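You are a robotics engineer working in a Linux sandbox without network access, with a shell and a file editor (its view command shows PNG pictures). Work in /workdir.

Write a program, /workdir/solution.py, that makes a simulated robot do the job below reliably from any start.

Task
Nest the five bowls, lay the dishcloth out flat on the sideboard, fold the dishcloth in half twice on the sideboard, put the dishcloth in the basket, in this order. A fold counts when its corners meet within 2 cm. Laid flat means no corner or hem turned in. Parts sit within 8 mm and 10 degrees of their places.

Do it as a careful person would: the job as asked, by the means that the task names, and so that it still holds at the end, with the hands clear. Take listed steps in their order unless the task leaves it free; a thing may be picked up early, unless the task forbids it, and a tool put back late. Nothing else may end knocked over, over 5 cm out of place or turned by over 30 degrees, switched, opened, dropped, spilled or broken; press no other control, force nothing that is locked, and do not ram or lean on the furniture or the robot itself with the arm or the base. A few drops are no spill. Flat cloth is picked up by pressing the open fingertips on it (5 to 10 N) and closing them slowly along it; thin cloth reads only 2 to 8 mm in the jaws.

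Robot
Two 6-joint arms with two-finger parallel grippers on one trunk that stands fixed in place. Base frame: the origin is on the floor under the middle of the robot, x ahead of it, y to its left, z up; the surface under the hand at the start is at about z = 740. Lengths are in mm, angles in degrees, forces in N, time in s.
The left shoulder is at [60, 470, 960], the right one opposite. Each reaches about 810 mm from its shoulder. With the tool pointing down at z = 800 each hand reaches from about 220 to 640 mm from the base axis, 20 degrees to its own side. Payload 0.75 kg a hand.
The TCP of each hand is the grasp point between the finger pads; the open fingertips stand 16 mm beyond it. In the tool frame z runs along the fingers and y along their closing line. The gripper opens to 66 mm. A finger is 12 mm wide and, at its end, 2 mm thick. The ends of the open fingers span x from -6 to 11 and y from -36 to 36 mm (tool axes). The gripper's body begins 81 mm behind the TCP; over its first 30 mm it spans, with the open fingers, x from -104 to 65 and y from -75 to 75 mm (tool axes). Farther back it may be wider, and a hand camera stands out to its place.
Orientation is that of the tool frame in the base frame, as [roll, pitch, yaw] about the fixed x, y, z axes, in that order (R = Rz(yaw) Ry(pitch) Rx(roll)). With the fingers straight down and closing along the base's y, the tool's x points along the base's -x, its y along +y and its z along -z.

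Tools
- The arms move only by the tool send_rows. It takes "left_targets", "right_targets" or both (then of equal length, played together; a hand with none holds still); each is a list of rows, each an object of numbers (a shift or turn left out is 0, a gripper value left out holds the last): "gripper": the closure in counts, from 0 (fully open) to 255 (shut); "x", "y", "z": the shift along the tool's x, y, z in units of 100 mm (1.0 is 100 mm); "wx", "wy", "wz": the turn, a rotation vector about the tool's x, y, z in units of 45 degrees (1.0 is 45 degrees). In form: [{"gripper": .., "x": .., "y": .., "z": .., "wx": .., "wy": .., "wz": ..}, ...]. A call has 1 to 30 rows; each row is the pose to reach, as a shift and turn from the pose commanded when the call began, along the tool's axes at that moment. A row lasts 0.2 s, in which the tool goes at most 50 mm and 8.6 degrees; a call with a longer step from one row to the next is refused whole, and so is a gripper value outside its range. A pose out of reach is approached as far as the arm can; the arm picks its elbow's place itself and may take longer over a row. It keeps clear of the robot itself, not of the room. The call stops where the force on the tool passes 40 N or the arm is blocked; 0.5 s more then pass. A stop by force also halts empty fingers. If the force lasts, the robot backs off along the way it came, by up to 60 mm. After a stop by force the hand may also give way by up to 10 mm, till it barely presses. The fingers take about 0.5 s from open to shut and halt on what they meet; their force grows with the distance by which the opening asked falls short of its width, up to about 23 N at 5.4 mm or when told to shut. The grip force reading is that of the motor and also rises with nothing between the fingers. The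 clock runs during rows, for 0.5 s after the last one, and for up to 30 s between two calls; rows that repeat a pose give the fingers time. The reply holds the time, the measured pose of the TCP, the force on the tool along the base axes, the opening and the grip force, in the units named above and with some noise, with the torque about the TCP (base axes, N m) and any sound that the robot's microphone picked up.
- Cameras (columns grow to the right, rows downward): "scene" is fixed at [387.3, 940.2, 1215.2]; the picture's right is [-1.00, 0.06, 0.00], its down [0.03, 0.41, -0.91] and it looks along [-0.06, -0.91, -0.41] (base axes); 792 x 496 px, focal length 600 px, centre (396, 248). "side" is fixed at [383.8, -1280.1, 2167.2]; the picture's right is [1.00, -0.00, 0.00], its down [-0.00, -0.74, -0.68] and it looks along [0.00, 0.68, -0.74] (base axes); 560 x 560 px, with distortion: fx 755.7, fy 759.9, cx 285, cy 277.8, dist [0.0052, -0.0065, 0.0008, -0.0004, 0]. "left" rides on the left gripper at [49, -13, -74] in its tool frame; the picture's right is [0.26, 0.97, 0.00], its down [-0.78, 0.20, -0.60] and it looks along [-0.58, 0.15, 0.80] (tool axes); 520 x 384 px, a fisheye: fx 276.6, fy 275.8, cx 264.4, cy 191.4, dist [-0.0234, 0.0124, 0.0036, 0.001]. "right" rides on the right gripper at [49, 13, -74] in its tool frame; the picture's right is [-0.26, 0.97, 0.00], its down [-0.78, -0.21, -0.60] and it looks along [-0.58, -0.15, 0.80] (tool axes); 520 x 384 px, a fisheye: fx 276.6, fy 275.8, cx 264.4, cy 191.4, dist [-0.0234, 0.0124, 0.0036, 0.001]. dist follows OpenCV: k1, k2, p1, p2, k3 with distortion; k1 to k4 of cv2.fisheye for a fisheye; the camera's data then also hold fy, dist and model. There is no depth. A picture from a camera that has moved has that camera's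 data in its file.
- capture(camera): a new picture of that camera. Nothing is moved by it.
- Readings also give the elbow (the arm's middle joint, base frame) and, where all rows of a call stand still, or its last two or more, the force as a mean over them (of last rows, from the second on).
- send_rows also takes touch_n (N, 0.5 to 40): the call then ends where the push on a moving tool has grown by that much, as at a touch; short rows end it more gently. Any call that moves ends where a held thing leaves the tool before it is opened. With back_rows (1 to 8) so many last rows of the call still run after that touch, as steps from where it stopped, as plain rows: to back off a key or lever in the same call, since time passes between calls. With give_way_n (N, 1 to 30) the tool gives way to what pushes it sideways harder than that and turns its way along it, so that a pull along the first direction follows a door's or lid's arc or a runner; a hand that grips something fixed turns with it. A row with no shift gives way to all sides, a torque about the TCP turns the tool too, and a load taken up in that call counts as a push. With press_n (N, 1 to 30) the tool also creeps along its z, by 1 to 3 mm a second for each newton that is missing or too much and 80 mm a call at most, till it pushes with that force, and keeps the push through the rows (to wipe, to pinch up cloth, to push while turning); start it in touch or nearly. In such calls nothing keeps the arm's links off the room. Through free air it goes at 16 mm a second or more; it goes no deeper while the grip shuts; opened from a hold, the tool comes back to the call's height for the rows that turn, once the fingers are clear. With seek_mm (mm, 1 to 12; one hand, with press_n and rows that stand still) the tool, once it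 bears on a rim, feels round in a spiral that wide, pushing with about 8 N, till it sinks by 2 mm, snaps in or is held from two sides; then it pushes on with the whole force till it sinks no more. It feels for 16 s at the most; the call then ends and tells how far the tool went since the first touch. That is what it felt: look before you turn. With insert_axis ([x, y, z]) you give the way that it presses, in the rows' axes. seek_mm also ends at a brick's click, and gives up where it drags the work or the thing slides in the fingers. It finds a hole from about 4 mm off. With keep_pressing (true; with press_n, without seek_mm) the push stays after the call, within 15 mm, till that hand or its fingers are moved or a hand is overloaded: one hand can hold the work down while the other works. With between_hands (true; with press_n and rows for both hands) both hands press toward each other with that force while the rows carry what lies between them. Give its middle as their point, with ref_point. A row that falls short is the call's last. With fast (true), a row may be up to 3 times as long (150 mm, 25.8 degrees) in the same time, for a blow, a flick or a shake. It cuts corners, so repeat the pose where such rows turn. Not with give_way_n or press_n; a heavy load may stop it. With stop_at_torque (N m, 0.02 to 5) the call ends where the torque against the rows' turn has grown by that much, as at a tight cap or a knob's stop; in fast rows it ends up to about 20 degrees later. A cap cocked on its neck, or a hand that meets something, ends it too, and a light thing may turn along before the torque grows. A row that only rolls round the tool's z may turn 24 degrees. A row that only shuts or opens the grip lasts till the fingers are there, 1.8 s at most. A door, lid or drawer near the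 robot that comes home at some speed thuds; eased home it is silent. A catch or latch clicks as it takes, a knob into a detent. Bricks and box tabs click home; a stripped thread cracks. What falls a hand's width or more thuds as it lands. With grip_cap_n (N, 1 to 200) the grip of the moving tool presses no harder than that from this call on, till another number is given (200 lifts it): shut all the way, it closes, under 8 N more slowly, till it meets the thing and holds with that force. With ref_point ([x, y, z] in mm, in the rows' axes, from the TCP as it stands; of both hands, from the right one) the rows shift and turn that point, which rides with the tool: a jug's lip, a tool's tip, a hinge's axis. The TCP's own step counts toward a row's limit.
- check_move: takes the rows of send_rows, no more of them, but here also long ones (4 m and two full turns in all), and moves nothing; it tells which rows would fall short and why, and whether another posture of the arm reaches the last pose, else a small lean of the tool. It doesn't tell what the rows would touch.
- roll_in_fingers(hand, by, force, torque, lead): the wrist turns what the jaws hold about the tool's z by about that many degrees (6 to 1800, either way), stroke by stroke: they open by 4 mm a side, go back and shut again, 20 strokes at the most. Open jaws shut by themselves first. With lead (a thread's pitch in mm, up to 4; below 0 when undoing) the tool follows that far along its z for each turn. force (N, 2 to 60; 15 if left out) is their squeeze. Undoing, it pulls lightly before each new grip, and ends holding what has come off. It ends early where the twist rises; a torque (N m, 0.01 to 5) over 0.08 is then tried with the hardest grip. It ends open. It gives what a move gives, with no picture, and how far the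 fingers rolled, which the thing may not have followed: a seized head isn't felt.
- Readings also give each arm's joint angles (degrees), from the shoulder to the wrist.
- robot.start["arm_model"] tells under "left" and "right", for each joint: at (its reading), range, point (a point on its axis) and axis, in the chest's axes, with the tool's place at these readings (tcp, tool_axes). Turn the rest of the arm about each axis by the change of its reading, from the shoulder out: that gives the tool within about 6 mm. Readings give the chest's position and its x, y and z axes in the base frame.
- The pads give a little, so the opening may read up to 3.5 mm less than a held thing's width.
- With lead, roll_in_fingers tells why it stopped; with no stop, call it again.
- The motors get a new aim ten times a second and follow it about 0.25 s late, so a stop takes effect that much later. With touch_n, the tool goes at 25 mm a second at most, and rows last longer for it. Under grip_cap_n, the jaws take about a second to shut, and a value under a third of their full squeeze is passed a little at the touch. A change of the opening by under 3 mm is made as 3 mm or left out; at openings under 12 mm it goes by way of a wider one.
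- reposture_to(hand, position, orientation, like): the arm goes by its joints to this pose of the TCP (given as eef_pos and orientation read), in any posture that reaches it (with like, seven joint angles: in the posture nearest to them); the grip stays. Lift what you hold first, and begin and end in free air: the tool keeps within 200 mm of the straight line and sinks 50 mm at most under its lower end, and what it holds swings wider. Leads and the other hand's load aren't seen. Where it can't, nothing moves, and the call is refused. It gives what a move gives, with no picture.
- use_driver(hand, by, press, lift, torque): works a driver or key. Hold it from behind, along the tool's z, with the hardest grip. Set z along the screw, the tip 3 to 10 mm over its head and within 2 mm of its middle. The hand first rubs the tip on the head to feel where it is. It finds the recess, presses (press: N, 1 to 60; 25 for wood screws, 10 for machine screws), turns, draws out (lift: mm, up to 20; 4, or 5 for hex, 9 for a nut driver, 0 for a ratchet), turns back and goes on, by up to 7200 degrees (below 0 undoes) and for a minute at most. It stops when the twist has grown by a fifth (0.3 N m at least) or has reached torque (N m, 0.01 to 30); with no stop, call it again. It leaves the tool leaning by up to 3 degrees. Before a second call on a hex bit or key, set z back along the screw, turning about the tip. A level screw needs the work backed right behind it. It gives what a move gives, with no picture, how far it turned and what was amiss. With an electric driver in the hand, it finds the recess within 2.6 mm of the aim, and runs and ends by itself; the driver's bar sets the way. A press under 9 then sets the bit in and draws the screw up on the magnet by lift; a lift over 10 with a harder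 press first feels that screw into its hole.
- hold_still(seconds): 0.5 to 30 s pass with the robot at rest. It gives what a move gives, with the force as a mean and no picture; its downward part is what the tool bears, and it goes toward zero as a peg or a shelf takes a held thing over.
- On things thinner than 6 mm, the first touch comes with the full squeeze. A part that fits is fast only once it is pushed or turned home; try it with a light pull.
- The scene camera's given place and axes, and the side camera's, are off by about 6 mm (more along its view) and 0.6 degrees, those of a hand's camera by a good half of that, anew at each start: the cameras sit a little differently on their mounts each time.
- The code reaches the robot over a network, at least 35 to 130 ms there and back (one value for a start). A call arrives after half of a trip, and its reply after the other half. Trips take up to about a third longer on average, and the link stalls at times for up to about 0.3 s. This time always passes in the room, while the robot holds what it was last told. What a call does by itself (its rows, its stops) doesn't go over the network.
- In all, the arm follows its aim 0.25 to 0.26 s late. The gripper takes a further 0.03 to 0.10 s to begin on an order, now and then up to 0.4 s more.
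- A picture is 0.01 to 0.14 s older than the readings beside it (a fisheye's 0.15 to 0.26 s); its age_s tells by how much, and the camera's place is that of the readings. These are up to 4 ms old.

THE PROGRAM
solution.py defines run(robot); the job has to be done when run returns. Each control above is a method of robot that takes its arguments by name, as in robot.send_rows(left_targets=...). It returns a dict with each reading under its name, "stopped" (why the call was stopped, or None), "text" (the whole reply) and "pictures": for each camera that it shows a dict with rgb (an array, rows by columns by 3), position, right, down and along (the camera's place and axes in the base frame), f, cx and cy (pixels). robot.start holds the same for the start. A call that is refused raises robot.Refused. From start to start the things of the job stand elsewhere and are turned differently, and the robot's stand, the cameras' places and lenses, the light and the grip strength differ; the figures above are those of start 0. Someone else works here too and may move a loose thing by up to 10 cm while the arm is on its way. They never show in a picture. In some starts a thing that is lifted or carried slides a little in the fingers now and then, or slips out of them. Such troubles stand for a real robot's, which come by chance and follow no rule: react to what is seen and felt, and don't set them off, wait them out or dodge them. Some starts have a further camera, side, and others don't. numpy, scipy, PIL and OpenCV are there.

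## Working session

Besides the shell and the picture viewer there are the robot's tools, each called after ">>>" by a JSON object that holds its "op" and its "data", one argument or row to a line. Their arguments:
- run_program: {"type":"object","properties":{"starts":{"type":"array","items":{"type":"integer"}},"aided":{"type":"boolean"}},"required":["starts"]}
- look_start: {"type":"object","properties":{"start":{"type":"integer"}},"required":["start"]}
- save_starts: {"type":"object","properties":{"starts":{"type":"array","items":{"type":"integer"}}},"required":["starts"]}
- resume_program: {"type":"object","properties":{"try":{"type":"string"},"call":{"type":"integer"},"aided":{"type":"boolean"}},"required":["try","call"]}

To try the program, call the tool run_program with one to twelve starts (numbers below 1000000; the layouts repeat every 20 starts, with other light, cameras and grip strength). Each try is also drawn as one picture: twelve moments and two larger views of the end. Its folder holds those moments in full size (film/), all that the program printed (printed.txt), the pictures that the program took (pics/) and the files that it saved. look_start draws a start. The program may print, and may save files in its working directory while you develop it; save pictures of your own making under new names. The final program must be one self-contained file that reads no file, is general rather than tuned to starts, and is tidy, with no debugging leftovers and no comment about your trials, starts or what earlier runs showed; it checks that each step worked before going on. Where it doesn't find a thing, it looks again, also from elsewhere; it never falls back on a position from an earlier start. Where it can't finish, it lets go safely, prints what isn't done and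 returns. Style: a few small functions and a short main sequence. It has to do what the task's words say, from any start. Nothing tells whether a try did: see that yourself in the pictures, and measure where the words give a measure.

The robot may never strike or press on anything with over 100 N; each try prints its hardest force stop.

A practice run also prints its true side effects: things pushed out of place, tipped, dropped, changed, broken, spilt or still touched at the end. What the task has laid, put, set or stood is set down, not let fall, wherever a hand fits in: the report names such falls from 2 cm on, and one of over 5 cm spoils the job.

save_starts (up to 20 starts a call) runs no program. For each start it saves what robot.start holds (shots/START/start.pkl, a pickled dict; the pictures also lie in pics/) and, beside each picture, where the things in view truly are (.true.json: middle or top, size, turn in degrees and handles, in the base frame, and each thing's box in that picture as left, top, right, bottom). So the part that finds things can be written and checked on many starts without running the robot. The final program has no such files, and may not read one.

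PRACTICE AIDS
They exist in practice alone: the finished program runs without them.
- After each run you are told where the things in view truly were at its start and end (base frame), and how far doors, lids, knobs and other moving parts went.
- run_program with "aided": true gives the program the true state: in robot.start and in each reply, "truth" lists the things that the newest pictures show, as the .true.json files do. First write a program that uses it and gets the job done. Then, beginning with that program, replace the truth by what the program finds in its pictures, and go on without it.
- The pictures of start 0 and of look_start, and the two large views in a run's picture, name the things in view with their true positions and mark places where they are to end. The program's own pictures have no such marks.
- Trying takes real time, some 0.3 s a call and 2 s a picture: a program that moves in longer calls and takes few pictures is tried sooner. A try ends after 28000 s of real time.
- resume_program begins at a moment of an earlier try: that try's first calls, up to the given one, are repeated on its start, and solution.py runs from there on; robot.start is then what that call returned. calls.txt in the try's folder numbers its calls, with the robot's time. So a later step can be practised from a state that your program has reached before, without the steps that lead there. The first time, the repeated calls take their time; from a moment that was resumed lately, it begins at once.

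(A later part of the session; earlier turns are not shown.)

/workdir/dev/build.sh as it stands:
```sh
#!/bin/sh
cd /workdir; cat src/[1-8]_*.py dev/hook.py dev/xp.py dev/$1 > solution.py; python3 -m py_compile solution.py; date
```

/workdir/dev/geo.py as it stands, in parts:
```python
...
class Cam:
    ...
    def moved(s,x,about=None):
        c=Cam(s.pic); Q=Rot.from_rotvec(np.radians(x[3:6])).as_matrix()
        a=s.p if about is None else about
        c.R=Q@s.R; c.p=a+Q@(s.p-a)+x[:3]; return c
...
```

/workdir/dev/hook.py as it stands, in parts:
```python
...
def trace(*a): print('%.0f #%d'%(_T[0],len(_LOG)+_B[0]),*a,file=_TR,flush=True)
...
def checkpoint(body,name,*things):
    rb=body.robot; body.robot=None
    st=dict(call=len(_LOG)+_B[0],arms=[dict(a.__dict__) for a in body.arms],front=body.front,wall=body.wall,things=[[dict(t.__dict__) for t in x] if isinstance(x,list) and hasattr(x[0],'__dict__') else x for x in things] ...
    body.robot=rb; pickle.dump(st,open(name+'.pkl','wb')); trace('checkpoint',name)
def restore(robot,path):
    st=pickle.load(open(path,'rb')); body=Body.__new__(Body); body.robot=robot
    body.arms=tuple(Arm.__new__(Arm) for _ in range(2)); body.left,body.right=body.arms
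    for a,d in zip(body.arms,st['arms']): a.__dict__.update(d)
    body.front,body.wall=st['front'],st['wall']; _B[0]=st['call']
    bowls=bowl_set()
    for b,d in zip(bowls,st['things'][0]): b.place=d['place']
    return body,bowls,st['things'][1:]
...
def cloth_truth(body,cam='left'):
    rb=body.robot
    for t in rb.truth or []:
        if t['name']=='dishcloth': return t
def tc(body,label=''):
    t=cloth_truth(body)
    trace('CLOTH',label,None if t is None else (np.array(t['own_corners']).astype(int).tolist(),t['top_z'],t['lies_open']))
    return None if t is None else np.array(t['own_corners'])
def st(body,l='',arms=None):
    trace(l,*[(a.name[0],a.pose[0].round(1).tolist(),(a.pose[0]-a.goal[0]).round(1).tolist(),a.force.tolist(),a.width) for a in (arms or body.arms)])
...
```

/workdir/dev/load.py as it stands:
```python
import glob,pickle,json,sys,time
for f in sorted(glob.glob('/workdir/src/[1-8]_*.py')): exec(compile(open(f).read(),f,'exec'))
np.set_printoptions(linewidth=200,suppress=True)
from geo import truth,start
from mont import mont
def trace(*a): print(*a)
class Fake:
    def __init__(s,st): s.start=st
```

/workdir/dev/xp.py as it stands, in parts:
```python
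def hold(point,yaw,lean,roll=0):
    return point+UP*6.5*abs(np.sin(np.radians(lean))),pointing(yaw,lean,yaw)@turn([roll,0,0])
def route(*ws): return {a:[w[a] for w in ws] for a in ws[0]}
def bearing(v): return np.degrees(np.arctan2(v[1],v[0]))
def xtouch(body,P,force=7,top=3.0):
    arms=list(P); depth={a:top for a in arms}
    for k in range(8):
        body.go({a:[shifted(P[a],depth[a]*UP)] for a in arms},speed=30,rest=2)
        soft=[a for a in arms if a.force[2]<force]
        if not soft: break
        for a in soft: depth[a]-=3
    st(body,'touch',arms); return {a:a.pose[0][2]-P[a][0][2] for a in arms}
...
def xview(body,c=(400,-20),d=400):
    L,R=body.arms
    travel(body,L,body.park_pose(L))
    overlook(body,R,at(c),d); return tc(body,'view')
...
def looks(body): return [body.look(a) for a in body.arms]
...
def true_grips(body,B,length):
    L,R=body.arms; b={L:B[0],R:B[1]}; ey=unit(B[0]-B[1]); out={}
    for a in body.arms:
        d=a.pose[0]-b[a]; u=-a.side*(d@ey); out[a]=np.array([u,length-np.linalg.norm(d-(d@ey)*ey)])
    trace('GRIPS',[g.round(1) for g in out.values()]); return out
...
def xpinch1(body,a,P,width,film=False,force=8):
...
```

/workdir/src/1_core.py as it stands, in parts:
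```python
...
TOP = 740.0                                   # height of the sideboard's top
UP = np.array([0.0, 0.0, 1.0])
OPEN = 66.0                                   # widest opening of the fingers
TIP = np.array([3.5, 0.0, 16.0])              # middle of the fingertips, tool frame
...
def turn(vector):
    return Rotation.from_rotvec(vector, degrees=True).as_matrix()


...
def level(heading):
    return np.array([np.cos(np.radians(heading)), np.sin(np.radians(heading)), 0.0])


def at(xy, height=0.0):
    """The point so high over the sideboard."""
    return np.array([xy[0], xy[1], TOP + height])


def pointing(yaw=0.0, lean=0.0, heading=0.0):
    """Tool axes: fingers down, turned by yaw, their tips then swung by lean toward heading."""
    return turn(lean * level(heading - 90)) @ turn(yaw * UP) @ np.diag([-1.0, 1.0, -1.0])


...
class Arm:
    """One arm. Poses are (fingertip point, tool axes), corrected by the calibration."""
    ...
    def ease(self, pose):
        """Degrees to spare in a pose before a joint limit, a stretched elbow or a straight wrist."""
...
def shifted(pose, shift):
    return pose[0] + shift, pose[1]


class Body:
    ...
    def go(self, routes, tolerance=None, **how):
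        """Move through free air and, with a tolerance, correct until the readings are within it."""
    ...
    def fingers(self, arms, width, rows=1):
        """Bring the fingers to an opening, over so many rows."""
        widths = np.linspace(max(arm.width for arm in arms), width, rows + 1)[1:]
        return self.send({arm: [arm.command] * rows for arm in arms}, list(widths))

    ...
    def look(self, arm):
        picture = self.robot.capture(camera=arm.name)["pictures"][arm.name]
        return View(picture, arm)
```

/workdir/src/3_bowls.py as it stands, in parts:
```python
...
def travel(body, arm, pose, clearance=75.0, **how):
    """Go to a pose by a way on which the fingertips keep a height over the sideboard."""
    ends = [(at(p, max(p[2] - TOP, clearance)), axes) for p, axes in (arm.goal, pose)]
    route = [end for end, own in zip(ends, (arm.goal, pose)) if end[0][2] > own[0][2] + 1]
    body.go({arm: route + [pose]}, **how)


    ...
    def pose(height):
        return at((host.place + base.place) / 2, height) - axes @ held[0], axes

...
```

```bash
cd /workdir && python3 dev/mont.py v/a.png 3 1500 runs/017_start18/pics/235_left.png runs/017_start18/pics/246_left.png runs/017_start18/pics/251_right.png; ls runs/017_start18/film; cat dev/mont.py dev/crop.py dev/views.py
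```

```text
00_256s.png
01_256s.png
02_270s.png
03_270s.png
04_286s.png
05_286s.png
06_301s.png
07_301s.png
08_319s.png
09_319s.png
10_322s.png
11_322s.png
import sys,cv2,numpy as np,os
def mont(ims,out,cols=3,w=520):
    L=[]
    for im,name in ims:
        im=cv2.resize(im,(w,int(im.shape[0]*w/im.shape[1])),interpolation=cv2.INTER_AREA if im.shape[1]>w else cv2.INTER_CUBIC)
        cv2.putText(im,name,(8,20),0,0.55,(0,255,255),2); L.append(im)
    h=max(i.shape[0] for i in L)
    L=[np.vstack([i,np.zeros((h-i.shape[0],w,3),np.uint8)]) for i in L]
    while len(L)%cols: L.append(L[0]*0)
    cv2.imwrite(out,np.vstack([np.hstack(L[i:i+cols]) for i in range(0,len(L),cols)]),[cv2.IMWRITE_JPEG_QUALITY,92])
if __name__=='__main__':
    out,cols,w=sys.argv[1],int(sys.argv[2]),int(sys.argv[3])
    mont([(cv2.imread(f),os.path.basename(f)[:-4]) for f in sys.argv[4:]],out,cols,w)
import sys,cv2,numpy as np,os
# crop.py out cols x y w h k files...
out,cols,x,y,w,h=sys.argv[1],*map(int,sys.argv[2:7]); k=float(sys.argv[7]); L=[]
for f in sys.argv[8:]:
    im=cv2.resize(cv2.imread(f)[y:y+h,x:x+w],None,fx=k,fy=k,interpolation=cv2.INTER_CUBIC)
    im=(255*(im/255.)**0.75).astype(np.uint8)
    cv2.putText(im,os.path.basename(f)[:-4],(5,16),0,0.5,(0,255,255),1); L.append(im)
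while len(L)%cols: L.append(L[0]*0)
cv2.imwrite(out,np.vstack([np.hstack(L[i:i+cols]) for i in range(0,len(L),cols)]),[cv2.IMWRITE_JPEG_QUALITY,92])
"""load the views of a run: views(run) -> list of View-like"""
from load import *
from PIL import Image
class RV(View):
    def __init__(s,path,rec):
        pic=json.load(open(path[:-4]+'.json')); pic=pic.get('camera_data',pic); pic['rgb']=np.array(Image.open(path).convert('RGB'))
        s.path=path; s.raw=pic['rgb']; s.rec=rec
        class A: pass
        a=A(); a.joints=rec[2]; a.width=rec[3]; a.name=rec[1]; a.side=1 if rec[1]=='left' else -1
        View.__init__(s,pic,a)
    def place(s): s.eye,s.axes,s.tool=s.rec[4:7]
def views(run):
    import os
    d='/workdir/runs/'+run; log,V=pickle.load(open(d+'/log.pkl','rb'))
    fs=[f for f in sorted(glob.glob(d+'/pics/*.png')) if ('left' in f[-9:] or 'right' in f[-10:])]
    fs=fs[len(fs)-len(V):]
    return [RV(f,r) for f,r in zip(fs,V)],log
def topview(v,x0=240,x1=650,y0=-300,y1=200,h=1,res=1.0,img=None):
    X,Y=np.meshgrid(np.arange(x1,x0,-res),np.arange(y1,y0,-res),indexing='ij')
    P=np.stack([X,Y,np.full(X.shape,TOP+h)],-1)
    return sample(v.raw if img is None else img,v.pixels(P))
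def save(path,ims,cols):
    h=max(i.shape[0] for i in ims); w=max(i.shape[1] for i in ims); rows=-(-len(ims)//cols)
    out=np.zeros((h*rows,w*cols,3),np.uint8)
    for k,i in enumerate(ims):
        if i.ndim==2: i=np.dstack([i.astype(np.uint8)*(255 if i.dtype==bool else 1)]*3)
        out[k//cols*h:k//cols*h+i.shape[0],k%cols*w:k%cols*w+i.shape[1]]=np.clip(i,0,255)
    Image.fromarray(out).save(path)
```

View /workdir/v/a.png

```text
read_image /workdir/v/a.png failed: ret.returncode=1, ret.stderr=b'convert: the picture is 4500x1107 pixels; each side may be at most 4096\n'
```

```bash
cd /workdir && python3 dev/mont.py v/a.png 3 520 runs/017_start18/pics/235_left.png runs/017_start18/pics/246_left.png runs/017_start18/pics/251_right.png; python3 -c "
import cv2; print(cv2.imread('runs/017_start18/film/11_322s.png').shape)"
```

```text
(400, 640, 3)
```

View /workdir/v/a.png

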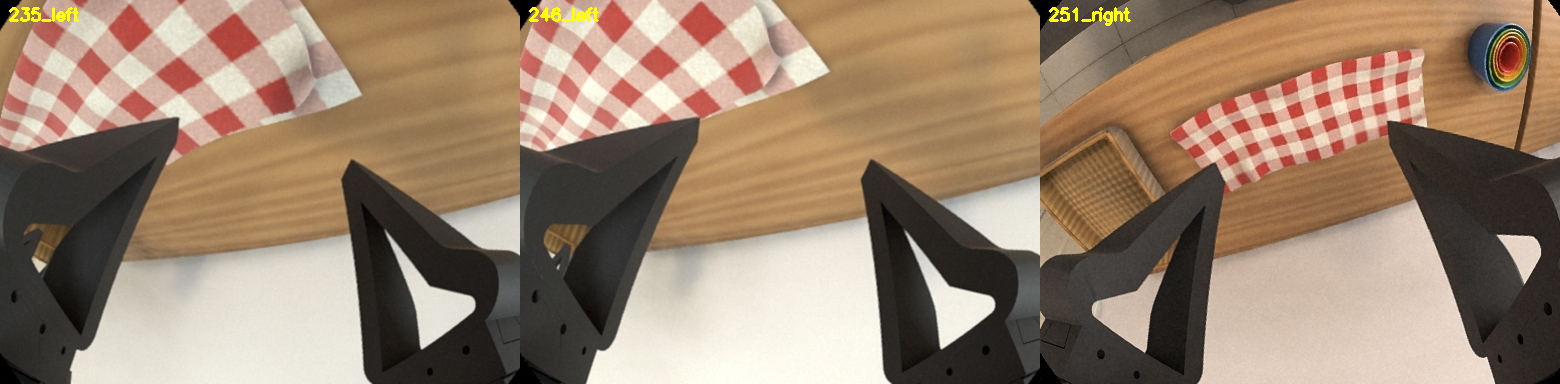

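```bash
cd /workdir && cat >> dev/xp.py <<'EOF'
def xpress(body,a,xy,yaw,lean=10,heading=None,width=0,force=6,slide=None,label='pressed',h0=35,stay=False):
    P=(at(xy,6.5*np.sin(np.radians(lean))),pointing(yaw,lean,yaw if heading is None else heading))
    travel(body,a,shifted(P,h0*UP),clearance=h0,width=width,tolerance=1.5)
    xtouch(body,{a:P},force)
    if slide is not None: body.go({a:[shifted(a.goal,np.array([*slide,0.]))]},speed=30,rest=2); st(body,'slid',[a])
    tc(body,'down')
    if not stay: body.go({a:[shifted(a.goal,45*UP)]},speed=60,rest=2)
    return tc(body,label)
EOF
cat > dev/m11.py <<'EOF'
def main(robot):
    body,bowls,_=restore(robot,'/workdir/runs/017_start18/fold1.pkl')
    L,R=arms=body.arms
    travel(body,R,(at((420,-150),150),pointing(0)))
    P=hold(at((450,158),50),-45,15); travel(body,L,P,width=OPEN,rest=2); body.look(L)
    xpress(body,L,(449,157),-45,15); body.fingers([L],OPEN); body.look(L)
    xpress(body,L,(452,160),-45,15,slide=(16,16)); body.fingers([L],OPEN); body.look(L)
    travel(body,L,(at((400,260),150),pointing(0)))
    for y in (-150,-90,-30):
        xpress(body,R,(362,y),90,10,heading=90); t=cloth_truth(body); trace(t['corners'])
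    body.fingers([R],OPEN)
    travel(body,R,(at((420,-260),70),pointing(90,35,90)),rest=2); body.look(R)
    xview(body,(410,0),380)
    checkpoint(body,'fold1',bowls)
EOF
sh dev/build.sh m11.py
```

```text
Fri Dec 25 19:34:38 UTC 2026
```

>>> {"op": "resume_program", "data": {
  "try": "017_start18",
  "call": 212,
  "aided": true
}}

```text
start 18: the program ran to its end; ended at 390 s after 46 calls; force stops 0; side effects: none; picture: runs/022_start18/film.png
truly, at the start (base frame, mm): blue prep bowl middle [361.0, 168.0, 765.0], turned -100.0 degrees; green prep bowl middle [542.0, 362.0, 763.0], turned -95.0 degrees; yellow prep bowl middle [396.0, 384.0, 761.0], turned -90.0 degrees; orange prep bowl middle [585.0, 124.0, 759.0], turned -90.0 degrees; red prep bowl middle [557.0, 233.0, 757.0], turned -62.0 degrees; dishcloth middle [417.0, -27.0, 753.0], its own corners [[337.0, 77.0, 741.0], [332.0, -116.0, 741.0], [520.0, -131.0, 751.0], [513.0, 61.0, 741.0]], 40% lying open; sideboard top [448.0, -30.0, 740.0], turned 90.0 degrees; cloth basket top [440.0, -355.0, 744.0], turned -90.0 degrees; basket middle [440.0, -355.0, 762.0], turned -90.0 degrees
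truly, at the end (base frame, mm): blue prep bowl middle [361.0, 317.0, 765.0], turned -99.0 degrees; green prep bowl middle [361.0, 319.0, 767.0], turned -89.0 degrees; yellow prep bowl middle [359.0, 320.0, 769.0], turned -88.0 degrees; orange prep bowl middle [357.0, 318.0, 771.0], turned -164.0 degrees; red prep bowl middle [358.0, 317.0, 773.0], turned -56.0 degrees; dishcloth middle [421.0, 14.0, 742.0], its own corners [[498.0, 198.0, 741.0], [482.0, -162.0, 741.0], [482.0, -163.0, 751.0], [482.0, 182.0, 743.0]], 52% lying open; sideboard top [448.0, -30.0, 740.0], turned 90.0 degrees; cloth basket top [440.0, -355.0, 744.0], turned -90.0 degrees; basket middle [440.0, -355.0, 762.0], turned -90.0 degrees
```

```bash
cd /workdir && cat runs/022_start18/trace.txt | cut -c1-220; python3 dev/mont.py v/a.png 3 520 $(ls runs/022_start18/pics/*.png | tail -5)
```

```text
332 #219 touch ('l', [449.4, 156.0, 745.2], [0.4, -1.0, 3.5], [-3.1, 2.7, 7.1], 0.0)
332 #219 CLOTH down ([[481, 188, 741], [484, -169, 741], [487, -165, 750], [461, 171, 742]], 759.0, 0.52)
334 #220 CLOTH pressed ([[481, 188, 741], [484, -169, 741], [487, -165, 750], [461, 171, 743]], 759.0, 0.52)
341 #226 touch ('l', [453.0, 162.0, 745.3], [1.0, 2.0, 3.6], [-3.3, 0.9, 9.6], 0.0)
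343 #227 slid ('l', [468.0, 174.3, 745.5], [0.0, -1.7, 3.8], [-5.4, 1.1, 6.2], 0.0)
343 #227 CLOTH down ([[498, 198, 741], [482, -163, 741], [485, -159, 750], [485, 183, 742]], 759.0, 0.51)
344 #228 CLOTH pressed ([[498, 198, 741], [482, -162, 741], [486, -159, 750], [482, 183, 743]], 759.0, 0.51)
356 #235 touch ('r', [363.9, -150.4, 745.3], [1.9, -0.4, 4.2], [-2.7, -3.1, 10.7], 0.0)
356 #235 CLOTH down ([[498, 198, 741], [482, -162, 741], [485, -160, 751], [482, 183, 743]], 757.0, 0.51)
358 #236 CLOTH pressed ([[498, 198, 741], [482, -162, 741], [483, -162, 750], [482, 183, 743]], 757.0, 0.52)
358 #236 [[347.0, -164.0, 747.0], [483.0, -162.0, 750.0], [498.0, 198.0, 741.0], [360.0, 194.0, 741.0]]
370 #246 touch ('r', [363.8, -90.6, 744.5], [1.8, -0.6, 9.4], [-5.3, -4.7, 9.2], 0.0)
370 #246 CLOTH down ([[498, 198, 741], [482, -162, 741], [483, -163, 750], [482, 183, 743]], 757.0, 0.52)
372 #247 CLOTH pressed ([[498, 198, 741], [482, -162, 741], [483, -163, 750], [482, 182, 743]], 757.0, 0.52)
372 #247 [[347.0, -164.0, 746.0], [483.0, -163.0, 750.0], [498.0, 198.0, 741.0], [360.0, 194.0, 741.0]]
378 #251 touch ('r', [361.4, -30.2, 744.6], [-0.6, -0.1, 3.5], [-2.6, -4.7, 7.2], 0.0)
378 #251 CLOTH down ([[498, 198, 741], [482, -162, 741], [482, -163, 751], [482, 182, 743]], 757.0, 0.52)
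379 #252 CLOTH pressed ([[498, 198, 741], [482, -162, 741], [482, -163, 751], [482, 182, 743]], 757.0, 0.52)
379 #252 [[347.0, -164.0, 746.0], [482.0, -163.0, 751.0], [498.0, 198.0, 741.0], [360.0, 194.0, 741.0]]
390 #258 CLOTH view ([[498, 198, 741], [482, -162, 741], [482, -163, 751], [482, 182, 743]], 757.0, 0.52)
390 #258 checkpoint fold1
```

View /workdir/v/a.png

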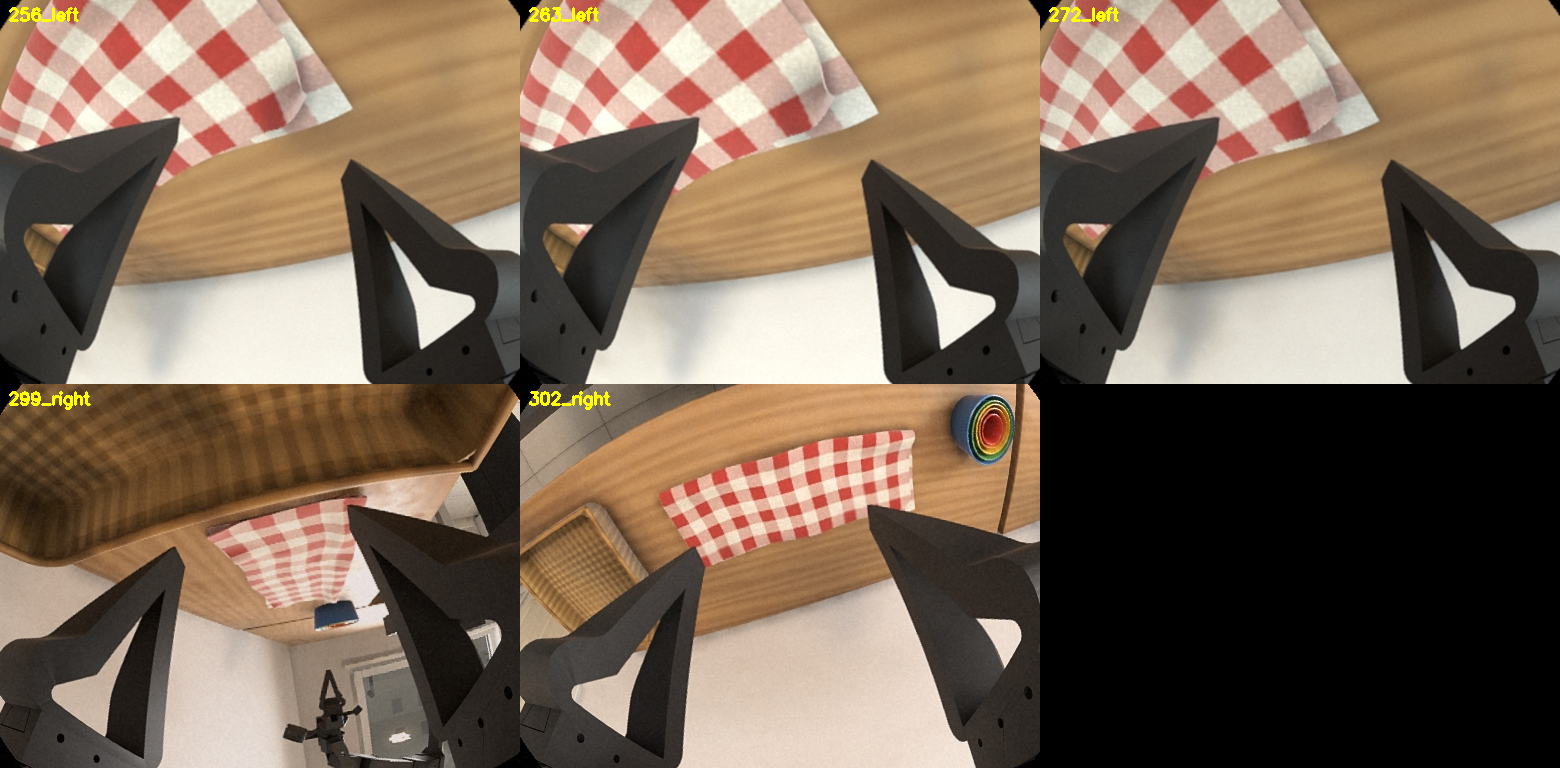

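```bash
cd /workdir; python3 - <<'EOF'
import cv2,numpy as np
a=cv2.imread('shots/0/pics/000_scene.png') if False else cv2.imread('start0/pics/000_scene.png')
b=cv2.imread('start0/pics/000_side.png')
b=cv2.resize(b,(496,496))
cv2.imwrite('v/a.png',np.hstack([a,b]))
EOF
```

```text
(no output)
```

View /workdir/v/a.png

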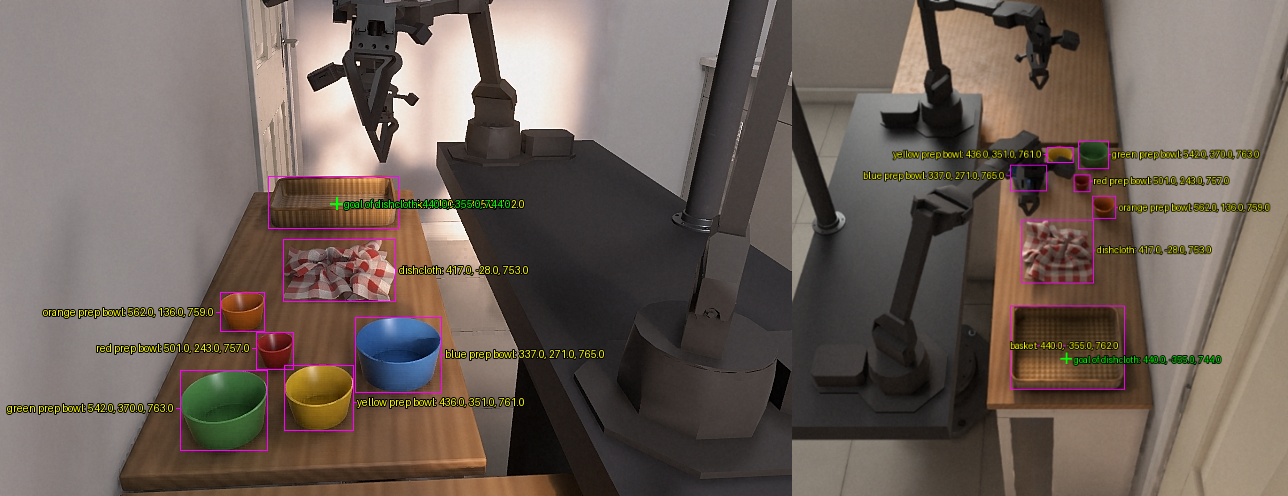

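```bash
cd /workdir; cat dev/load.py; cat > dev/col.py <<'EOF'
from load import *
import pickle, itertools
from scipy.spatial import cKDTree
def restore_arms(path='/workdir/runs/020_start18/moved.pkl'):
    st=pickle.load(open(path,'rb')); arms=[Arm.__new__(Arm) for _ in range(2)]
    for a,d in zip(arms,st['arms']): a.__dict__.update(d); a.offset=a.offset*0
    return arms
def box(x,y,z,s=12):
    g=[np.linspace(a,b,max(2,int(abs(b-a)/s)+1)) for a,b in (x,y,z)]
    P=np.array(list(itertools.product(*g))); on=sum(((P[:,i]==g[i][0])|(P[:,i]==g[i][-1])) for i in range(3))>0
    return P[on]
def handpts(w=4):
    P=[box((-37,37),(-75,75),(-65,-105)),box((-106,-37),(-24,24),(-92,-140)),box((37,67),(-28,28),(-60,-100))]
    P.append(np.array([(40*np.cos(t),40*np.sin(t),z) for t in np.arange(0,6.28,.35) for z in range(-105,-230,-12)]))
    for z in range(16,-60,-8):
        k=(16-z)/70; P.append(box((-2-15*k,10+20*k),(-w/2-2-28*k,w/2+2+28*k),(z,z-.1)))
    return np.vstack(P)-TIP
H=handpts()
def pts(pose,w=None): return pose[0]+(H if w is None else handpts(w)-0)@pose[1].T
def gap(p,q): return cKDTree(pts(p)).query(pts(q))[0].min()
def standgap(p):
    P=pts(p); d=np.hypot(np.maximum(P[:,0]-190,0),np.maximum(abs(P[:,2]-867)-13,0)); return d.min()
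def low(p): return pts(p)[:-1][np.linalg.norm(H[:-1],axis=1)>70][:,2].min()-TOP
EOF
cat > dev/c1.py <<'EOF'
from col import *
L,R=restore_arms()
Y=90; yr=Y-180
def rep(n,pl,pr): print(n,'ease',round(L.ease(pl)),round(R.ease(pr)),'gap',round(gap(pl,pr)),'stand',round(standgap(pl)),round(standgap(pr)),'low',round(low(pl)),round(low(pr)))
for lyaw,lhead in ((-90,-90),(90,-90),(-45,-45),(135,-45),(-70,-70),(110,-70)):
  for ll in (25,35):
    pl=(at((352,yr+16),5),pointing(lyaw,ll,lhead))
    for ryaw,rl,rh in ((45,15,45),(45,25,90),(20,25,100)):
        rep(str((lyaw,ll,lhead,ryaw,rl,rh)),pl,(at((465,yr+14),10),pointing(ryaw,rl,rh)))
EOF
cd dev && python3 c1.py
```

```text
import glob,pickle,json,sys,time
for f in sorted(glob.glob('/workdir/src/[1-8]_*.py')): exec(compile(open(f).read(),f,'exec'))
np.set_printoptions(linewidth=200,suppress=True)
from geo import truth,start
from mont import mont
def trace(*a): print(*a)
class Fake:
    def __init__(s,st): s.start=st
(-90, 25, -90, 45, 15, 45) ease 13 20 gap 1 stand 87 177 low 47 65
(-90, 25, -90, 45, 25, 90) ease 13 19 gap 1 stand 87 198 low 47 51
(-90, 25, -90, 20, 25, 100) ease 13 17 gap 2 stand 87 213 low 47 50
(-90, 35, -90, 45, 15, 45) ease 16 20 gap 3 stand 87 177 low 31 65
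(-90, 35, -90, 45, 25, 90) ease 16 19 gap 6 stand 87 198 low 31 51
(-90, 35, -90, 20, 25, 100) ease 16 17 gap 8 stand 87 213 low 31 50
(90, 25, -90, 45, 15, 45) ease 13 20 gap 1 stand 87 177 low 55 65
(90, 25, -90, 45, 25, 90) ease 13 19 gap 5 stand 87 198 low 55 51
(90, 25, -90, 20, 25, 100) ease 13 17 gap 5 stand 87 213 low 55 50
(90, 35, -90, 45, 15, 45) ease 16 20 gap 3 stand 87 177 low 31 65
(90, 35, -90, 45, 25, 90) ease 16 19 gap 7 stand 87 198 low 31 51
(90, 35, -90, 20, 25, 100) ease 16 17 gap 13 stand 87 213 low 31 50
(-45, 25, -45, 45, 15, 45) ease 14 20 gap 4 stand 53 177 low 47 65
(-45, 25, -45, 45, 25, 90) ease 14 19 gap 9 stand 53 198 low 47 51
(-45, 25, -45, 20, 25, 100) ease 14 17 gap 19 stand 53 213 low 47 50
(-45, 35, -45, 45, 15, 45) ease 10 20 gap 17 stand 48 177 low 31 65
(-45, 35, -45, 45, 25, 90) ease 10 19 gap 25 stand 48 198 low 31 51
(-45, 35, -45, 20, 25, 100) ease 10 17 gap 30 stand 48 213 low 31 50
(135, 25, -45, 45, 15, 45) ease -38 20 gap 3 stand 31 177 low 55 65
(135, 25, -45, 45, 25, 90) ease -38 19 gap 8 stand 31 198 low 55 51
(135, 25, -45, 20, 25, 100) ease -38 17 gap 30 stand 31 213 low 55 50
(135, 35, -45, 45, 15, 45) ease -59 20 gap 5 stand 43 177 low 31 65
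(135, 35, -45, 45, 25, 90) ease -59 19 gap 25 stand 43 198 low 31 51
(135, 35, -45, 20, 25, 100) ease -59 17 gap 38 stand 43 213 low 31 50
(-70, 25, -70, 45, 15, 45) ease 15 20 gap 1 stand 65 177 low 47 65
(-70, 25, -70, 45, 25, 90) ease 15 19 gap 7 stand 65 198 low 47 51
(-70, 25, -70, 20, 25, 100) ease 15 17 gap 10 stand 65 213 low 47 50
(-70, 35, -70, 45, 15, 45) ease 5 20 gap 3 stand 65 177 low 31 65
(-70, 35, -70, 45, 25, 90) ease 5 19 gap 23 stand 65 198 low 31 51
(-70, 35, -70, 20, 25, 100) ease 5 17 gap 26 stand 65 213 low 31 50
(110, 25, -70, 45, 15, 45) ease 7 20 gap 3 stand 64 177 low 55 65
(110, 25, -70, 45, 25, 90) ease 7 19 gap 7 stand 64 198 low 55 51
(110, 25, -70, 20, 25, 100) ease 7 17 gap 17 stand 64 213 low 55 50
(110, 35, -70, 45, 15, 45) ease 4 20 gap 4 stand 65 177 low 31 65
(110, 35, -70, 45, 25, 90) ease 4 19 gap 15 stand 65 198 low 31 51
(110, 35, -70, 20, 25, 100) ease 4 17 gap 33 stand 65 213 low 31 50
```

```bash
cd /workdir/dev && cat > c2.py <<'EOF'
from col import *
L,R=restore_arms()
def rep(n,pl,pr): print(n,'ease',round(L.ease(pl)),round(R.ease(pr)),'gap',round(gap(pl,pr)),'stand',round(standgap(pl)),round(standgap(pr)),'low',round(low(pl)),round(low(pr)))
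Y=0
for x,h in ((330,360),(530,175),(345,20)):
  for ly,ry in ((-135,-45),(-110,-60)):
    for lean,hd in ((25,75),(32,75),(32,60)):
        rep(str((x,h,ly,ry,lean,hd)),(at((x,Y+55),h),pointing(ly,lean,-hd)),(at((x,Y-55),h),pointing(ry,lean,hd)))
print('rotation at h=200')
for ang in (0,-22,-45,-67,-90):
    c=np.array([410,-75])+(np.array([380,0])-[410,-75])*(-ang/90); d=55*level(ang)[:2]
    f=-ang/90
    rep(str(ang),(at(c-d,200),pointing(-45+ang,32,-45-30*f)),(at(c+d,200),pointing(30+ang*75/90,32,110-35*f)))
EOF
python3 c2.py; grep -m3 CLOTH ../runs/021_start18/trace.txt | cut -c1-150
```

```text
(330, 360, -135, -45, 25, 75) ease 41 42 gap 33 stand 257 257 low 399 397
(330, 360, -135, -45, 32, 75) ease 50 51 gap 59 stand 257 257 low 385 384
(330, 360, -135, -45, 32, 60) ease 52 51 gap 48 stand 256 256 low 386 385
(330, 360, -110, -60, 25, 75) ease 41 42 gap 38 stand 257 258 low 400 399
(330, 360, -110, -60, 32, 75) ease 50 51 gap 67 stand 257 258 low 388 385
(330, 360, -110, -60, 32, 60) ease 51 51 gap 52 stand 255 256 low 387 384
(530, 175, -135, -45, 25, 75) ease 21 21 gap 33 stand 266 270 low 214 212
(530, 175, -135, -45, 32, 75) ease 27 26 gap 59 stand 262 266 low 200 199
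(530, 175, -135, -45, 32, 60) ease 30 30 gap 48 stand 252 256 low 201 200
(530, 175, -110, -60, 25, 75) ease 20 21 gap 38 stand 268 268 low 215 214
(530, 175, -110, -60, 32, 75) ease 26 27 gap 67 stand 264 264 low 203 200
(530, 175, -110, -60, 32, 60) ease 30 30 gap 52 stand 252 253 low 202 199
(345, 20, -135, -45, 25, 75) ease 10 10 gap 33 stand 47 66 low 59 57
(345, 20, -135, -45, 32, 75) ease 3 4 gap 59 stand 42 66 low 45 44
(345, 20, -135, -45, 32, 60) ease -6 -6 gap 48 stand 23 57 low 46 45
(345, 20, -110, -60, 25, 75) ease 10 9 gap 38 stand 58 61 low 60 59
(345, 20, -110, -60, 32, 75) ease 3 3 gap 67 stand 54 58 low 48 45
(345, 20, -110, -60, 32, 60) ease -6 -6 gap 52 stand 42 48 low 47 44
rotation at h=200
0 ease 33 28 gap 32 stand 120 258 low 231 226
-22 ease 31 35 gap 53 stand 117 241 low 228 229
-45 ease 27 41 gap 61 stand 120 213 low 228 226
-67 ease 27 38 gap 60 stand 137 181 low 228 224
-90 ease 30 30 gap 59 stand 144 147 low 225 224
276 #173 CLOTH  ([[291, 198, 741], [289, -161, 741], [562, -166, 747], [566, 183, 741]], 749.0, 1.0)
293 #187 CLOTH shut ([[312, 191, 755], [277, -144, 741], [551, -149, 748], [540, 205, 741]], 757.0, 0.99)
295 #189 CLOTH  ([[318, 159, 777], [277, -144, 741], [551, -149, 748], [533, 206, 741]], 778.0, 0.95)
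```

```bash
cd /workdir && cat >> dev/xp.py <<'EOF'
def fold1(body,Y=90,w=160):
    L,R=arms=body.arms
    travel(body,R,(at((400,-200),150),pointing(0))); travel(body,L,(at((400,200),150),pointing(0)))
    for a,i in ((R,2),(L,3)):
        body.look(a); T=tc(body); P=hold(at(T[i])-level(45*a.side)*14,-45*a.side,22)
        xpinch1(body,a,P,34)
        body.go({a:[shifted(P,20*UP),shifted(P,np.array([-10,-30*a.side,25]))]},speed=50)
    F=[Y,0]
    def both(x,h,w=w,yaw=-45,lean=22):
        spin=turn(F[1]*UP)
        return {a:hold(at((460,F[0]),h)+spin@np.array([x-460,a.side*w,0]),F[1]+yaw*a.side,lean) for a in arms}
    body.go({a:[shifted(a.goal,50*UP)] for a in arms},speed=60,rest=2)
    body.go(route(both(500,280,w-6,lean=30)),speed=110,rest=8); true_grips(body,tc(body,'hang')[[0,1]],280); looks(body)
    body.go(route(both(500,280,lean=30),both(495,252,lean=30),both(430,225),both(290,135),both(315,125)),speed=70); T=tc(body,'apex')[[0,1]]; looks(body)
    m=(T[0]+T[1])/2; F[1]=bearing(T[0]-T[1])-90; F[0]=m[1]-(m[0]-460)*np.tan(np.radians(F[1])); x=m[0]-15
    body.go(route(both(x-80,108),both(x-40,75),both(x-12,40),both(x,14)),speed=60,tolerance=1.5); st(body,'laid'); tc(body,'laid'); looks(body)
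    body.fingers(arms,26)
    body.go(route(both(x,60)),speed=60); body.fingers(arms,OPEN); T=tc(body,'released'); looks(body)
    return T
EOF
cat > dev/m12.py <<'EOF'
def main(robot):
    body,bowls,_=restore(robot,'/workdir/runs/020_start18/moved.pkl')
    fold1(body)
    xview(body,(410,60),380)
    checkpoint(body,'fold1',bowls)
EOF
sh dev/build.sh m12.py
```

```text
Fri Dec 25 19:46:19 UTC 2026
```

>>> {"op": "resume_program", "data": {
  "try": "020_start18",
  "call": 170,
  "aided": true
}}

```text
start 18: the program ran to its end; ended at 352 s after 51 calls; force stops 0; side effects: none; picture: runs/023_start18/film.png
truly, at the start (base frame, mm): blue prep bowl middle [361.0, 168.0, 765.0], turned -100.0 degrees; green prep bowl middle [542.0, 362.0, 763.0], turned -95.0 degrees; yellow prep bowl middle [396.0, 384.0, 761.0], turned -90.0 degrees; orange prep bowl middle [585.0, 124.0, 759.0], turned -90.0 degrees; red prep bowl middle [557.0, 233.0, 757.0], turned -62.0 degrees; dishcloth middle [417.0, -27.0, 753.0], its own corners [[337.0, 77.0, 741.0], [332.0, -116.0, 741.0], [520.0, -131.0, 751.0], [513.0, 61.0, 741.0]], 40% lying open; sideboard top [448.0, -30.0, 740.0], turned 90.0 degrees; cloth basket top [440.0, -355.0, 744.0], turned -90.0 degrees; basket middle [440.0, -355.0, 762.0], turned -90.0 degrees
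truly, at the end (base frame, mm): blue prep bowl middle [364.0, 366.0, 765.0], turned -102.0 degrees; green prep bowl middle [364.0, 368.0, 767.0], turned -92.0 degrees; yellow prep bowl middle [362.0, 369.0, 769.0], turned -91.0 degrees; orange prep bowl middle [360.0, 367.0, 771.0], turned -167.0 degrees; red prep bowl middle [361.0, 366.0, 773.0], turned -60.0 degrees; dishcloth middle [389.0, 123.0, 743.0], its own corners [[441.0, 311.0, 741.0], [459.0, -48.0, 741.0], [471.0, -44.0, 754.0], [427.0, 296.0, 743.0]], 52% lying open; sideboard top [448.0, -30.0, 740.0], turned 90.0 degrees; cloth basket top [440.0, -355.0, 744.0], turned -90.0 degrees
```

```bash
cd /workdir && cat runs/023_start18/trace.txt | cut -c1-220; python3 dev/mont.py v/a.png 3 520 $(ls runs/023_start18/pics/*.png | tail -5)
```

```text
278 #173 CLOTH  ([[291, 198, 741], [289, -161, 741], [562, -166, 747], [566, 183, 741]], 749.0, 1.0)
293 #184 touch ('r', [554.1, -155.1, 746.6], [2.0, 1.0, 10.1], [-7.9, -3.8, 8.3], 34.1)
293 #184 M [-0.17  0.26  0.  ]
296 #185 shut ('r', [555.7, -154.1, 746.5], [3.6, 2.0, 10.1], [-7.6, -4.5, 6.1], 1.6)
296 #185 CLOTH shut ([[293, 186, 741], [305, -173, 741], [552, -160, 754], [567, 181, 741]], 756.0, 1.0)
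298 #187 CLOTH  ([[294, 186, 741], [306, -174, 741], [537, -135, 772], [569, 179, 741]], 774.0, 0.99)
311 #196 touch ('l', [564.8, 166.9, 745.4], [5.7, -2.2, 11.9], [-8.1, 4.7, 11.0], 34.1)
311 #196 M [ 0.19  0.23 -0.02]
318 #197 shut ('l', [565.6, 164.6, 745.2], [6.5, -4.5, 11.7], [-3.4, 0.5, 8.5], 1.9)
318 #197 CLOTH shut ([[309, 197, 741], [311, -163, 741], [537, -134, 773], [565, 164, 741]], 774.0, 0.99)
326 #200 CLOTH hang ([[475, 296, 777], [501, -60, 754], [497, -71, 1029], [499, 244, 1020]], 1033.0, 0.19)
326 #200 GRIPS [array([36.3, 29.3]), array([13.6, 14. ])]
332 #203 CLOTH apex ([[431, 304, 741], [470, -51, 741], [312, -76, 879], [314, 250, 865]], 881.0, 0.59)
342 #211 laid ('l', [417.7, 283.9, 755.9], [-0.4, -0.1, -0.5], [2.3, -1.8, 0.5], 1.9) ('r', [453.1, -34.5, 756.0], [-0.1, -0.3, -0.4], [-0.2, 0.1, -4.6], 1.6)
342 #211 CLOTH laid ([[441, 311, 741], [459, -48, 741], [450, -40, 765], [417, 284, 752]], 767.0, 0.51)
346 #216 CLOTH released ([[441, 311, 741], [459, -48, 741], [471, -44, 754], [427, 296, 743]], 759.0, 0.52)
351 #221 CLOTH view ([[441, 311, 741], [459, -48, 741], [471, -44, 754], [427, 296, 743]], 759.0, 0.52)
351 #221 checkpoint fold1
```

View /workdir/v/a.png

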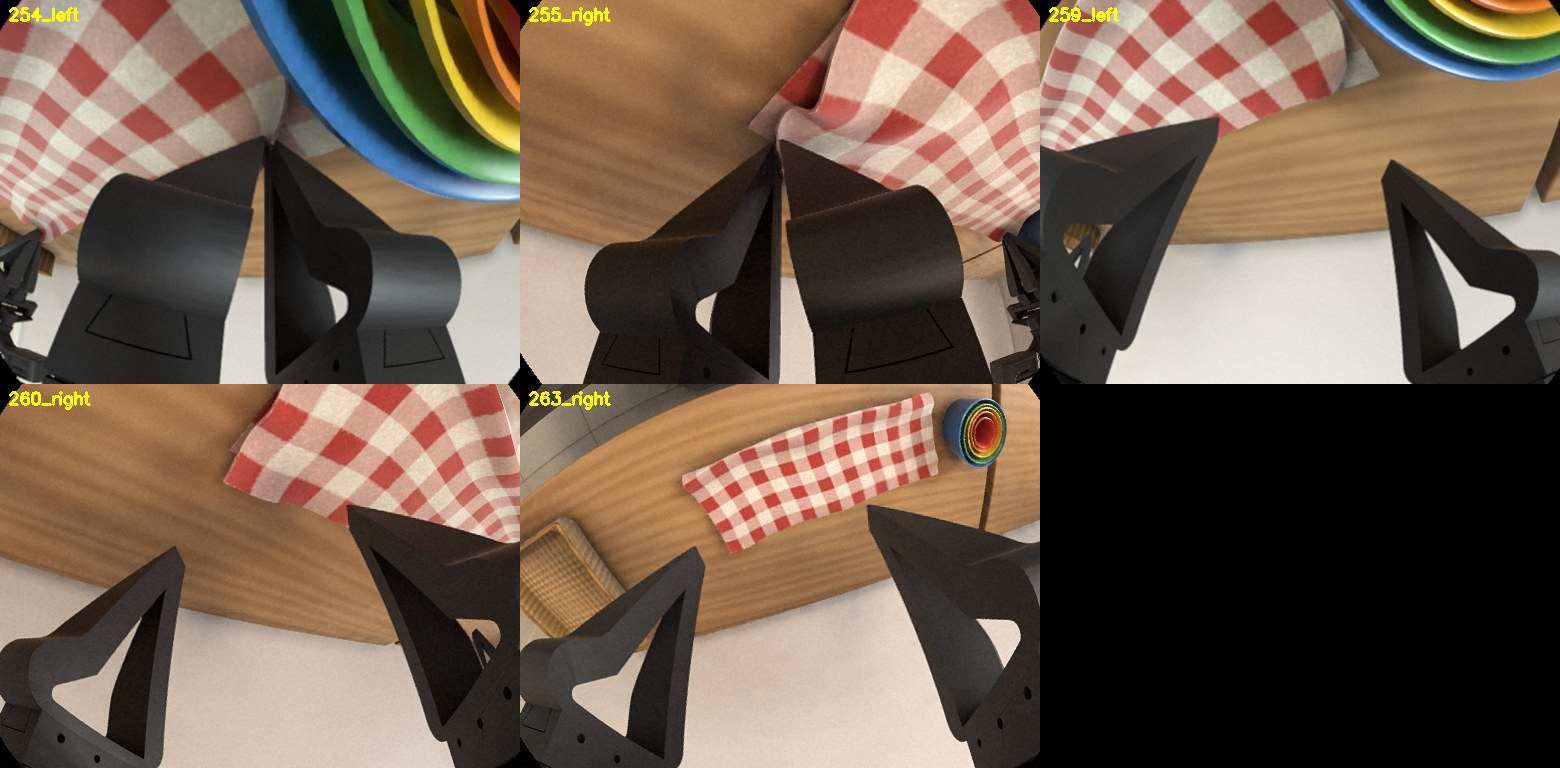

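```bash
cd /workdir && cat > dev/m13.py <<'EOF'
def main(robot):
    body,bowls,_=restore(robot,'/workdir/runs/020_start18/moved.pkl')
    L,R=arms=body.arms
    travel(body,R,(at((350,-200),150),pointing(70)))
    travel(body,L,(at((350,200),150),pointing(0)))
    body.look(R); body.fingers(arms,0)
    for d in (30,24,18,12):
        T=np.array(cloth_truth(body)['own_corners'])
        P={a:(at(T[i])-level(135*a.side)*d,pointing(-135*a.side)) for a,i in ((L,0),(R,1))}
        body.go({a:[shifted(P[a],80*UP),shifted(P[a],15*UP)] if d==30 else [shifted(P[a],15*UP)] for a in arms},speed=90,tolerance=1.2)
        for dz in (0,-3,-6,-10):
            body.go({a:[shifted(P[a],dz*UP)] for a in arms},speed=30,rest=2)
            T=np.array(cloth_truth(body)['own_corners'])
            trace(d,dz,[(round(np.linalg.norm((a.pose[0]-T[i])[:2])),a.force[2],T[i].tolist()) for a,i in ((L,0),(R,1))])
        looks(body)
        body.go({a:[shifted(P[a],15*UP)] for a in arms},speed=60); tc(body)
EOF
sh dev/build.sh m13.py
```

```text
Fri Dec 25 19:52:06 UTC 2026
```

>>> {"op": "resume_program", "data": {
  "try": "020_start18",
  "call": 170,
  "aided": true
}}

```text
start 18: the program ran to its end; ended at 326 s after 47 calls; force stops 0; side effects: none; picture: runs/024_start18/film.png
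truly, at the start (base frame, mm): blue prep bowl middle [361.0, 168.0, 765.0], turned -100.0 degrees; green prep bowl middle [542.0, 362.0, 763.0], turned -95.0 degrees; yellow prep bowl middle [396.0, 384.0, 761.0], turned -90.0 degrees; orange prep bowl middle [585.0, 124.0, 759.0], turned -90.0 degrees; red prep bowl middle [557.0, 233.0, 757.0], turned -62.0 degrees; dishcloth middle [417.0, -27.0, 753.0], its own corners [[337.0, 77.0, 741.0], [332.0, -116.0, 741.0], [520.0, -131.0, 751.0], [513.0, 61.0, 741.0]], 40% lying open; sideboard top [448.0, -30.0, 740.0], turned 90.0 degrees; cloth basket top [440.0, -355.0, 744.0], turned -90.0 degrees; basket middle [440.0, -355.0, 762.0], turned -90.0 degrees
truly, at the end (base frame, mm): blue prep bowl middle [364.0, 366.0, 765.0], turned -102.0 degrees; green prep bowl middle [364.0, 368.0, 767.0], turned -92.0 degrees; yellow prep bowl middle [362.0, 369.0, 769.0], turned -91.0 degrees; orange prep bowl middle [360.0, 367.0, 771.0], turned -167.0 degrees; red prep bowl middle [361.0, 366.0, 773.0], turned -60.0 degrees; dishcloth middle [431.0, 10.0, 741.0], its own corners [[294.0, 195.0, 742.0], [291.0, -159.0, 741.0], [562.0, -166.0, 747.0], [566.0, 183.0, 741.0]], 100% lying open; sideboard top [448.0, -30.0, 740.0], turned 90.0 degrees; cloth basket top [440.0, -355.0, 744.0], turned -90.0 degrees; basket middle [440.0, -355.0, 762.0], turned -90.0 degrees
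```

```bash
cd /workdir && cat runs/024_start18/trace.txt | cut -c1-220; python3 dev/crop.py v/a.png 4 160 40 200 160 1.9 $(ls runs/024_start18/pics/*.png | tail -8)
```

```text
288 #179 30 0 [(30, np.float64(9.6), [291.0, 197.0, 741.0]), (33, np.float64(2.8), [289.0, -161.0, 741.0])]
289 #180 30 -3 [(29, np.float64(15.1), [292.0, 196.0, 741.0]), (33, np.float64(10.0), [290.0, -160.0, 741.0])]
290 #181 30 -6 [(28, np.float64(20.7), [294.0, 194.0, 742.0]), (33, np.float64(13.6), [290.0, -160.0, 741.0])]
292 #182 30 -10 [(28, np.float64(24.3), [295.0, 193.0, 742.0]), (33, np.float64(18.8), [291.0, -159.0, 741.0])]
293 #185 CLOTH  ([[293, 196, 745], [290, -161, 741], [562, -166, 747], [566, 183, 741]], 749.0, 1.0)
296 #187 24 0 [(23, np.float64(10.9), [293.0, 195.0, 741.0]), (23, np.float64(6.7), [290.0, -161.0, 741.0])]
297 #188 24 -3 [(23, np.float64(16.4), [294.0, 195.0, 741.0]), (23, np.float64(11.4), [290.0, -160.0, 741.0])]
298 #189 24 -6 [(24, np.float64(21.3), [294.0, 193.0, 741.0]), (23, np.float64(16.4), [291.0, -160.0, 741.0])]
300 #190 24 -10 [(24, np.float64(25.4), [295.0, 192.0, 741.0]), (23, np.float64(19.6), [293.0, -157.0, 741.0])]
301 #193 CLOTH  ([[293, 195, 744], [291, -160, 741], [562, -166, 747], [566, 183, 741]], 749.0, 1.0)
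307 #198 18 0 [(16, np.float64(9.6), [294.0, 194.0, 740.0]), (18, np.float64(4.2), [291.0, -160.0, 741.0])]
308 #199 18 -3 [(16, np.float64(16.4), [294.0, 194.0, 740.0]), (19, np.float64(11.3), [291.0, -159.0, 741.0])]
309 #200 18 -6 [(16, np.float64(20.0), [295.0, 192.0, 740.0]), (18, np.float64(15.4), [293.0, -156.0, 741.0])]
311 #201 18 -10 [(16, np.float64(24.8), [297.0, 190.0, 740.0]), (18, np.float64(20.8), [294.0, -155.0, 741.0])]
312 #204 CLOTH  ([[294, 195, 742], [291, -159, 741], [562, -166, 747], [566, 183, 741]], 749.0, 1.0)
320 #211 12 0 [(12, np.float64(11.9), [294.0, 195.0, 740.0]), (12, np.float64(9.2), [291.0, -159.0, 740.0])]
321 #212 12 -3 [(12, np.float64(18.8), [295.0, 194.0, 740.0]), (12, np.float64(14.3), [293.0, -156.0, 740.0])]
323 #213 12 -6 [(12, np.float64(23.0), [296.0, 192.0, 740.0]), (11, np.float64(17.9), [294.0, -155.0, 740.0])]
324 #214 12 -10 [(12, np.float64(25.4), [297.0, 191.0, 740.0]), (11, np.float64(22.6), [296.0, -152.0, 740.0])]
325 #217 CLOTH  ([[294, 195, 742], [291, -159, 741], [562, -166, 747], [566, 183, 741]], 749.0, 1.0)
```

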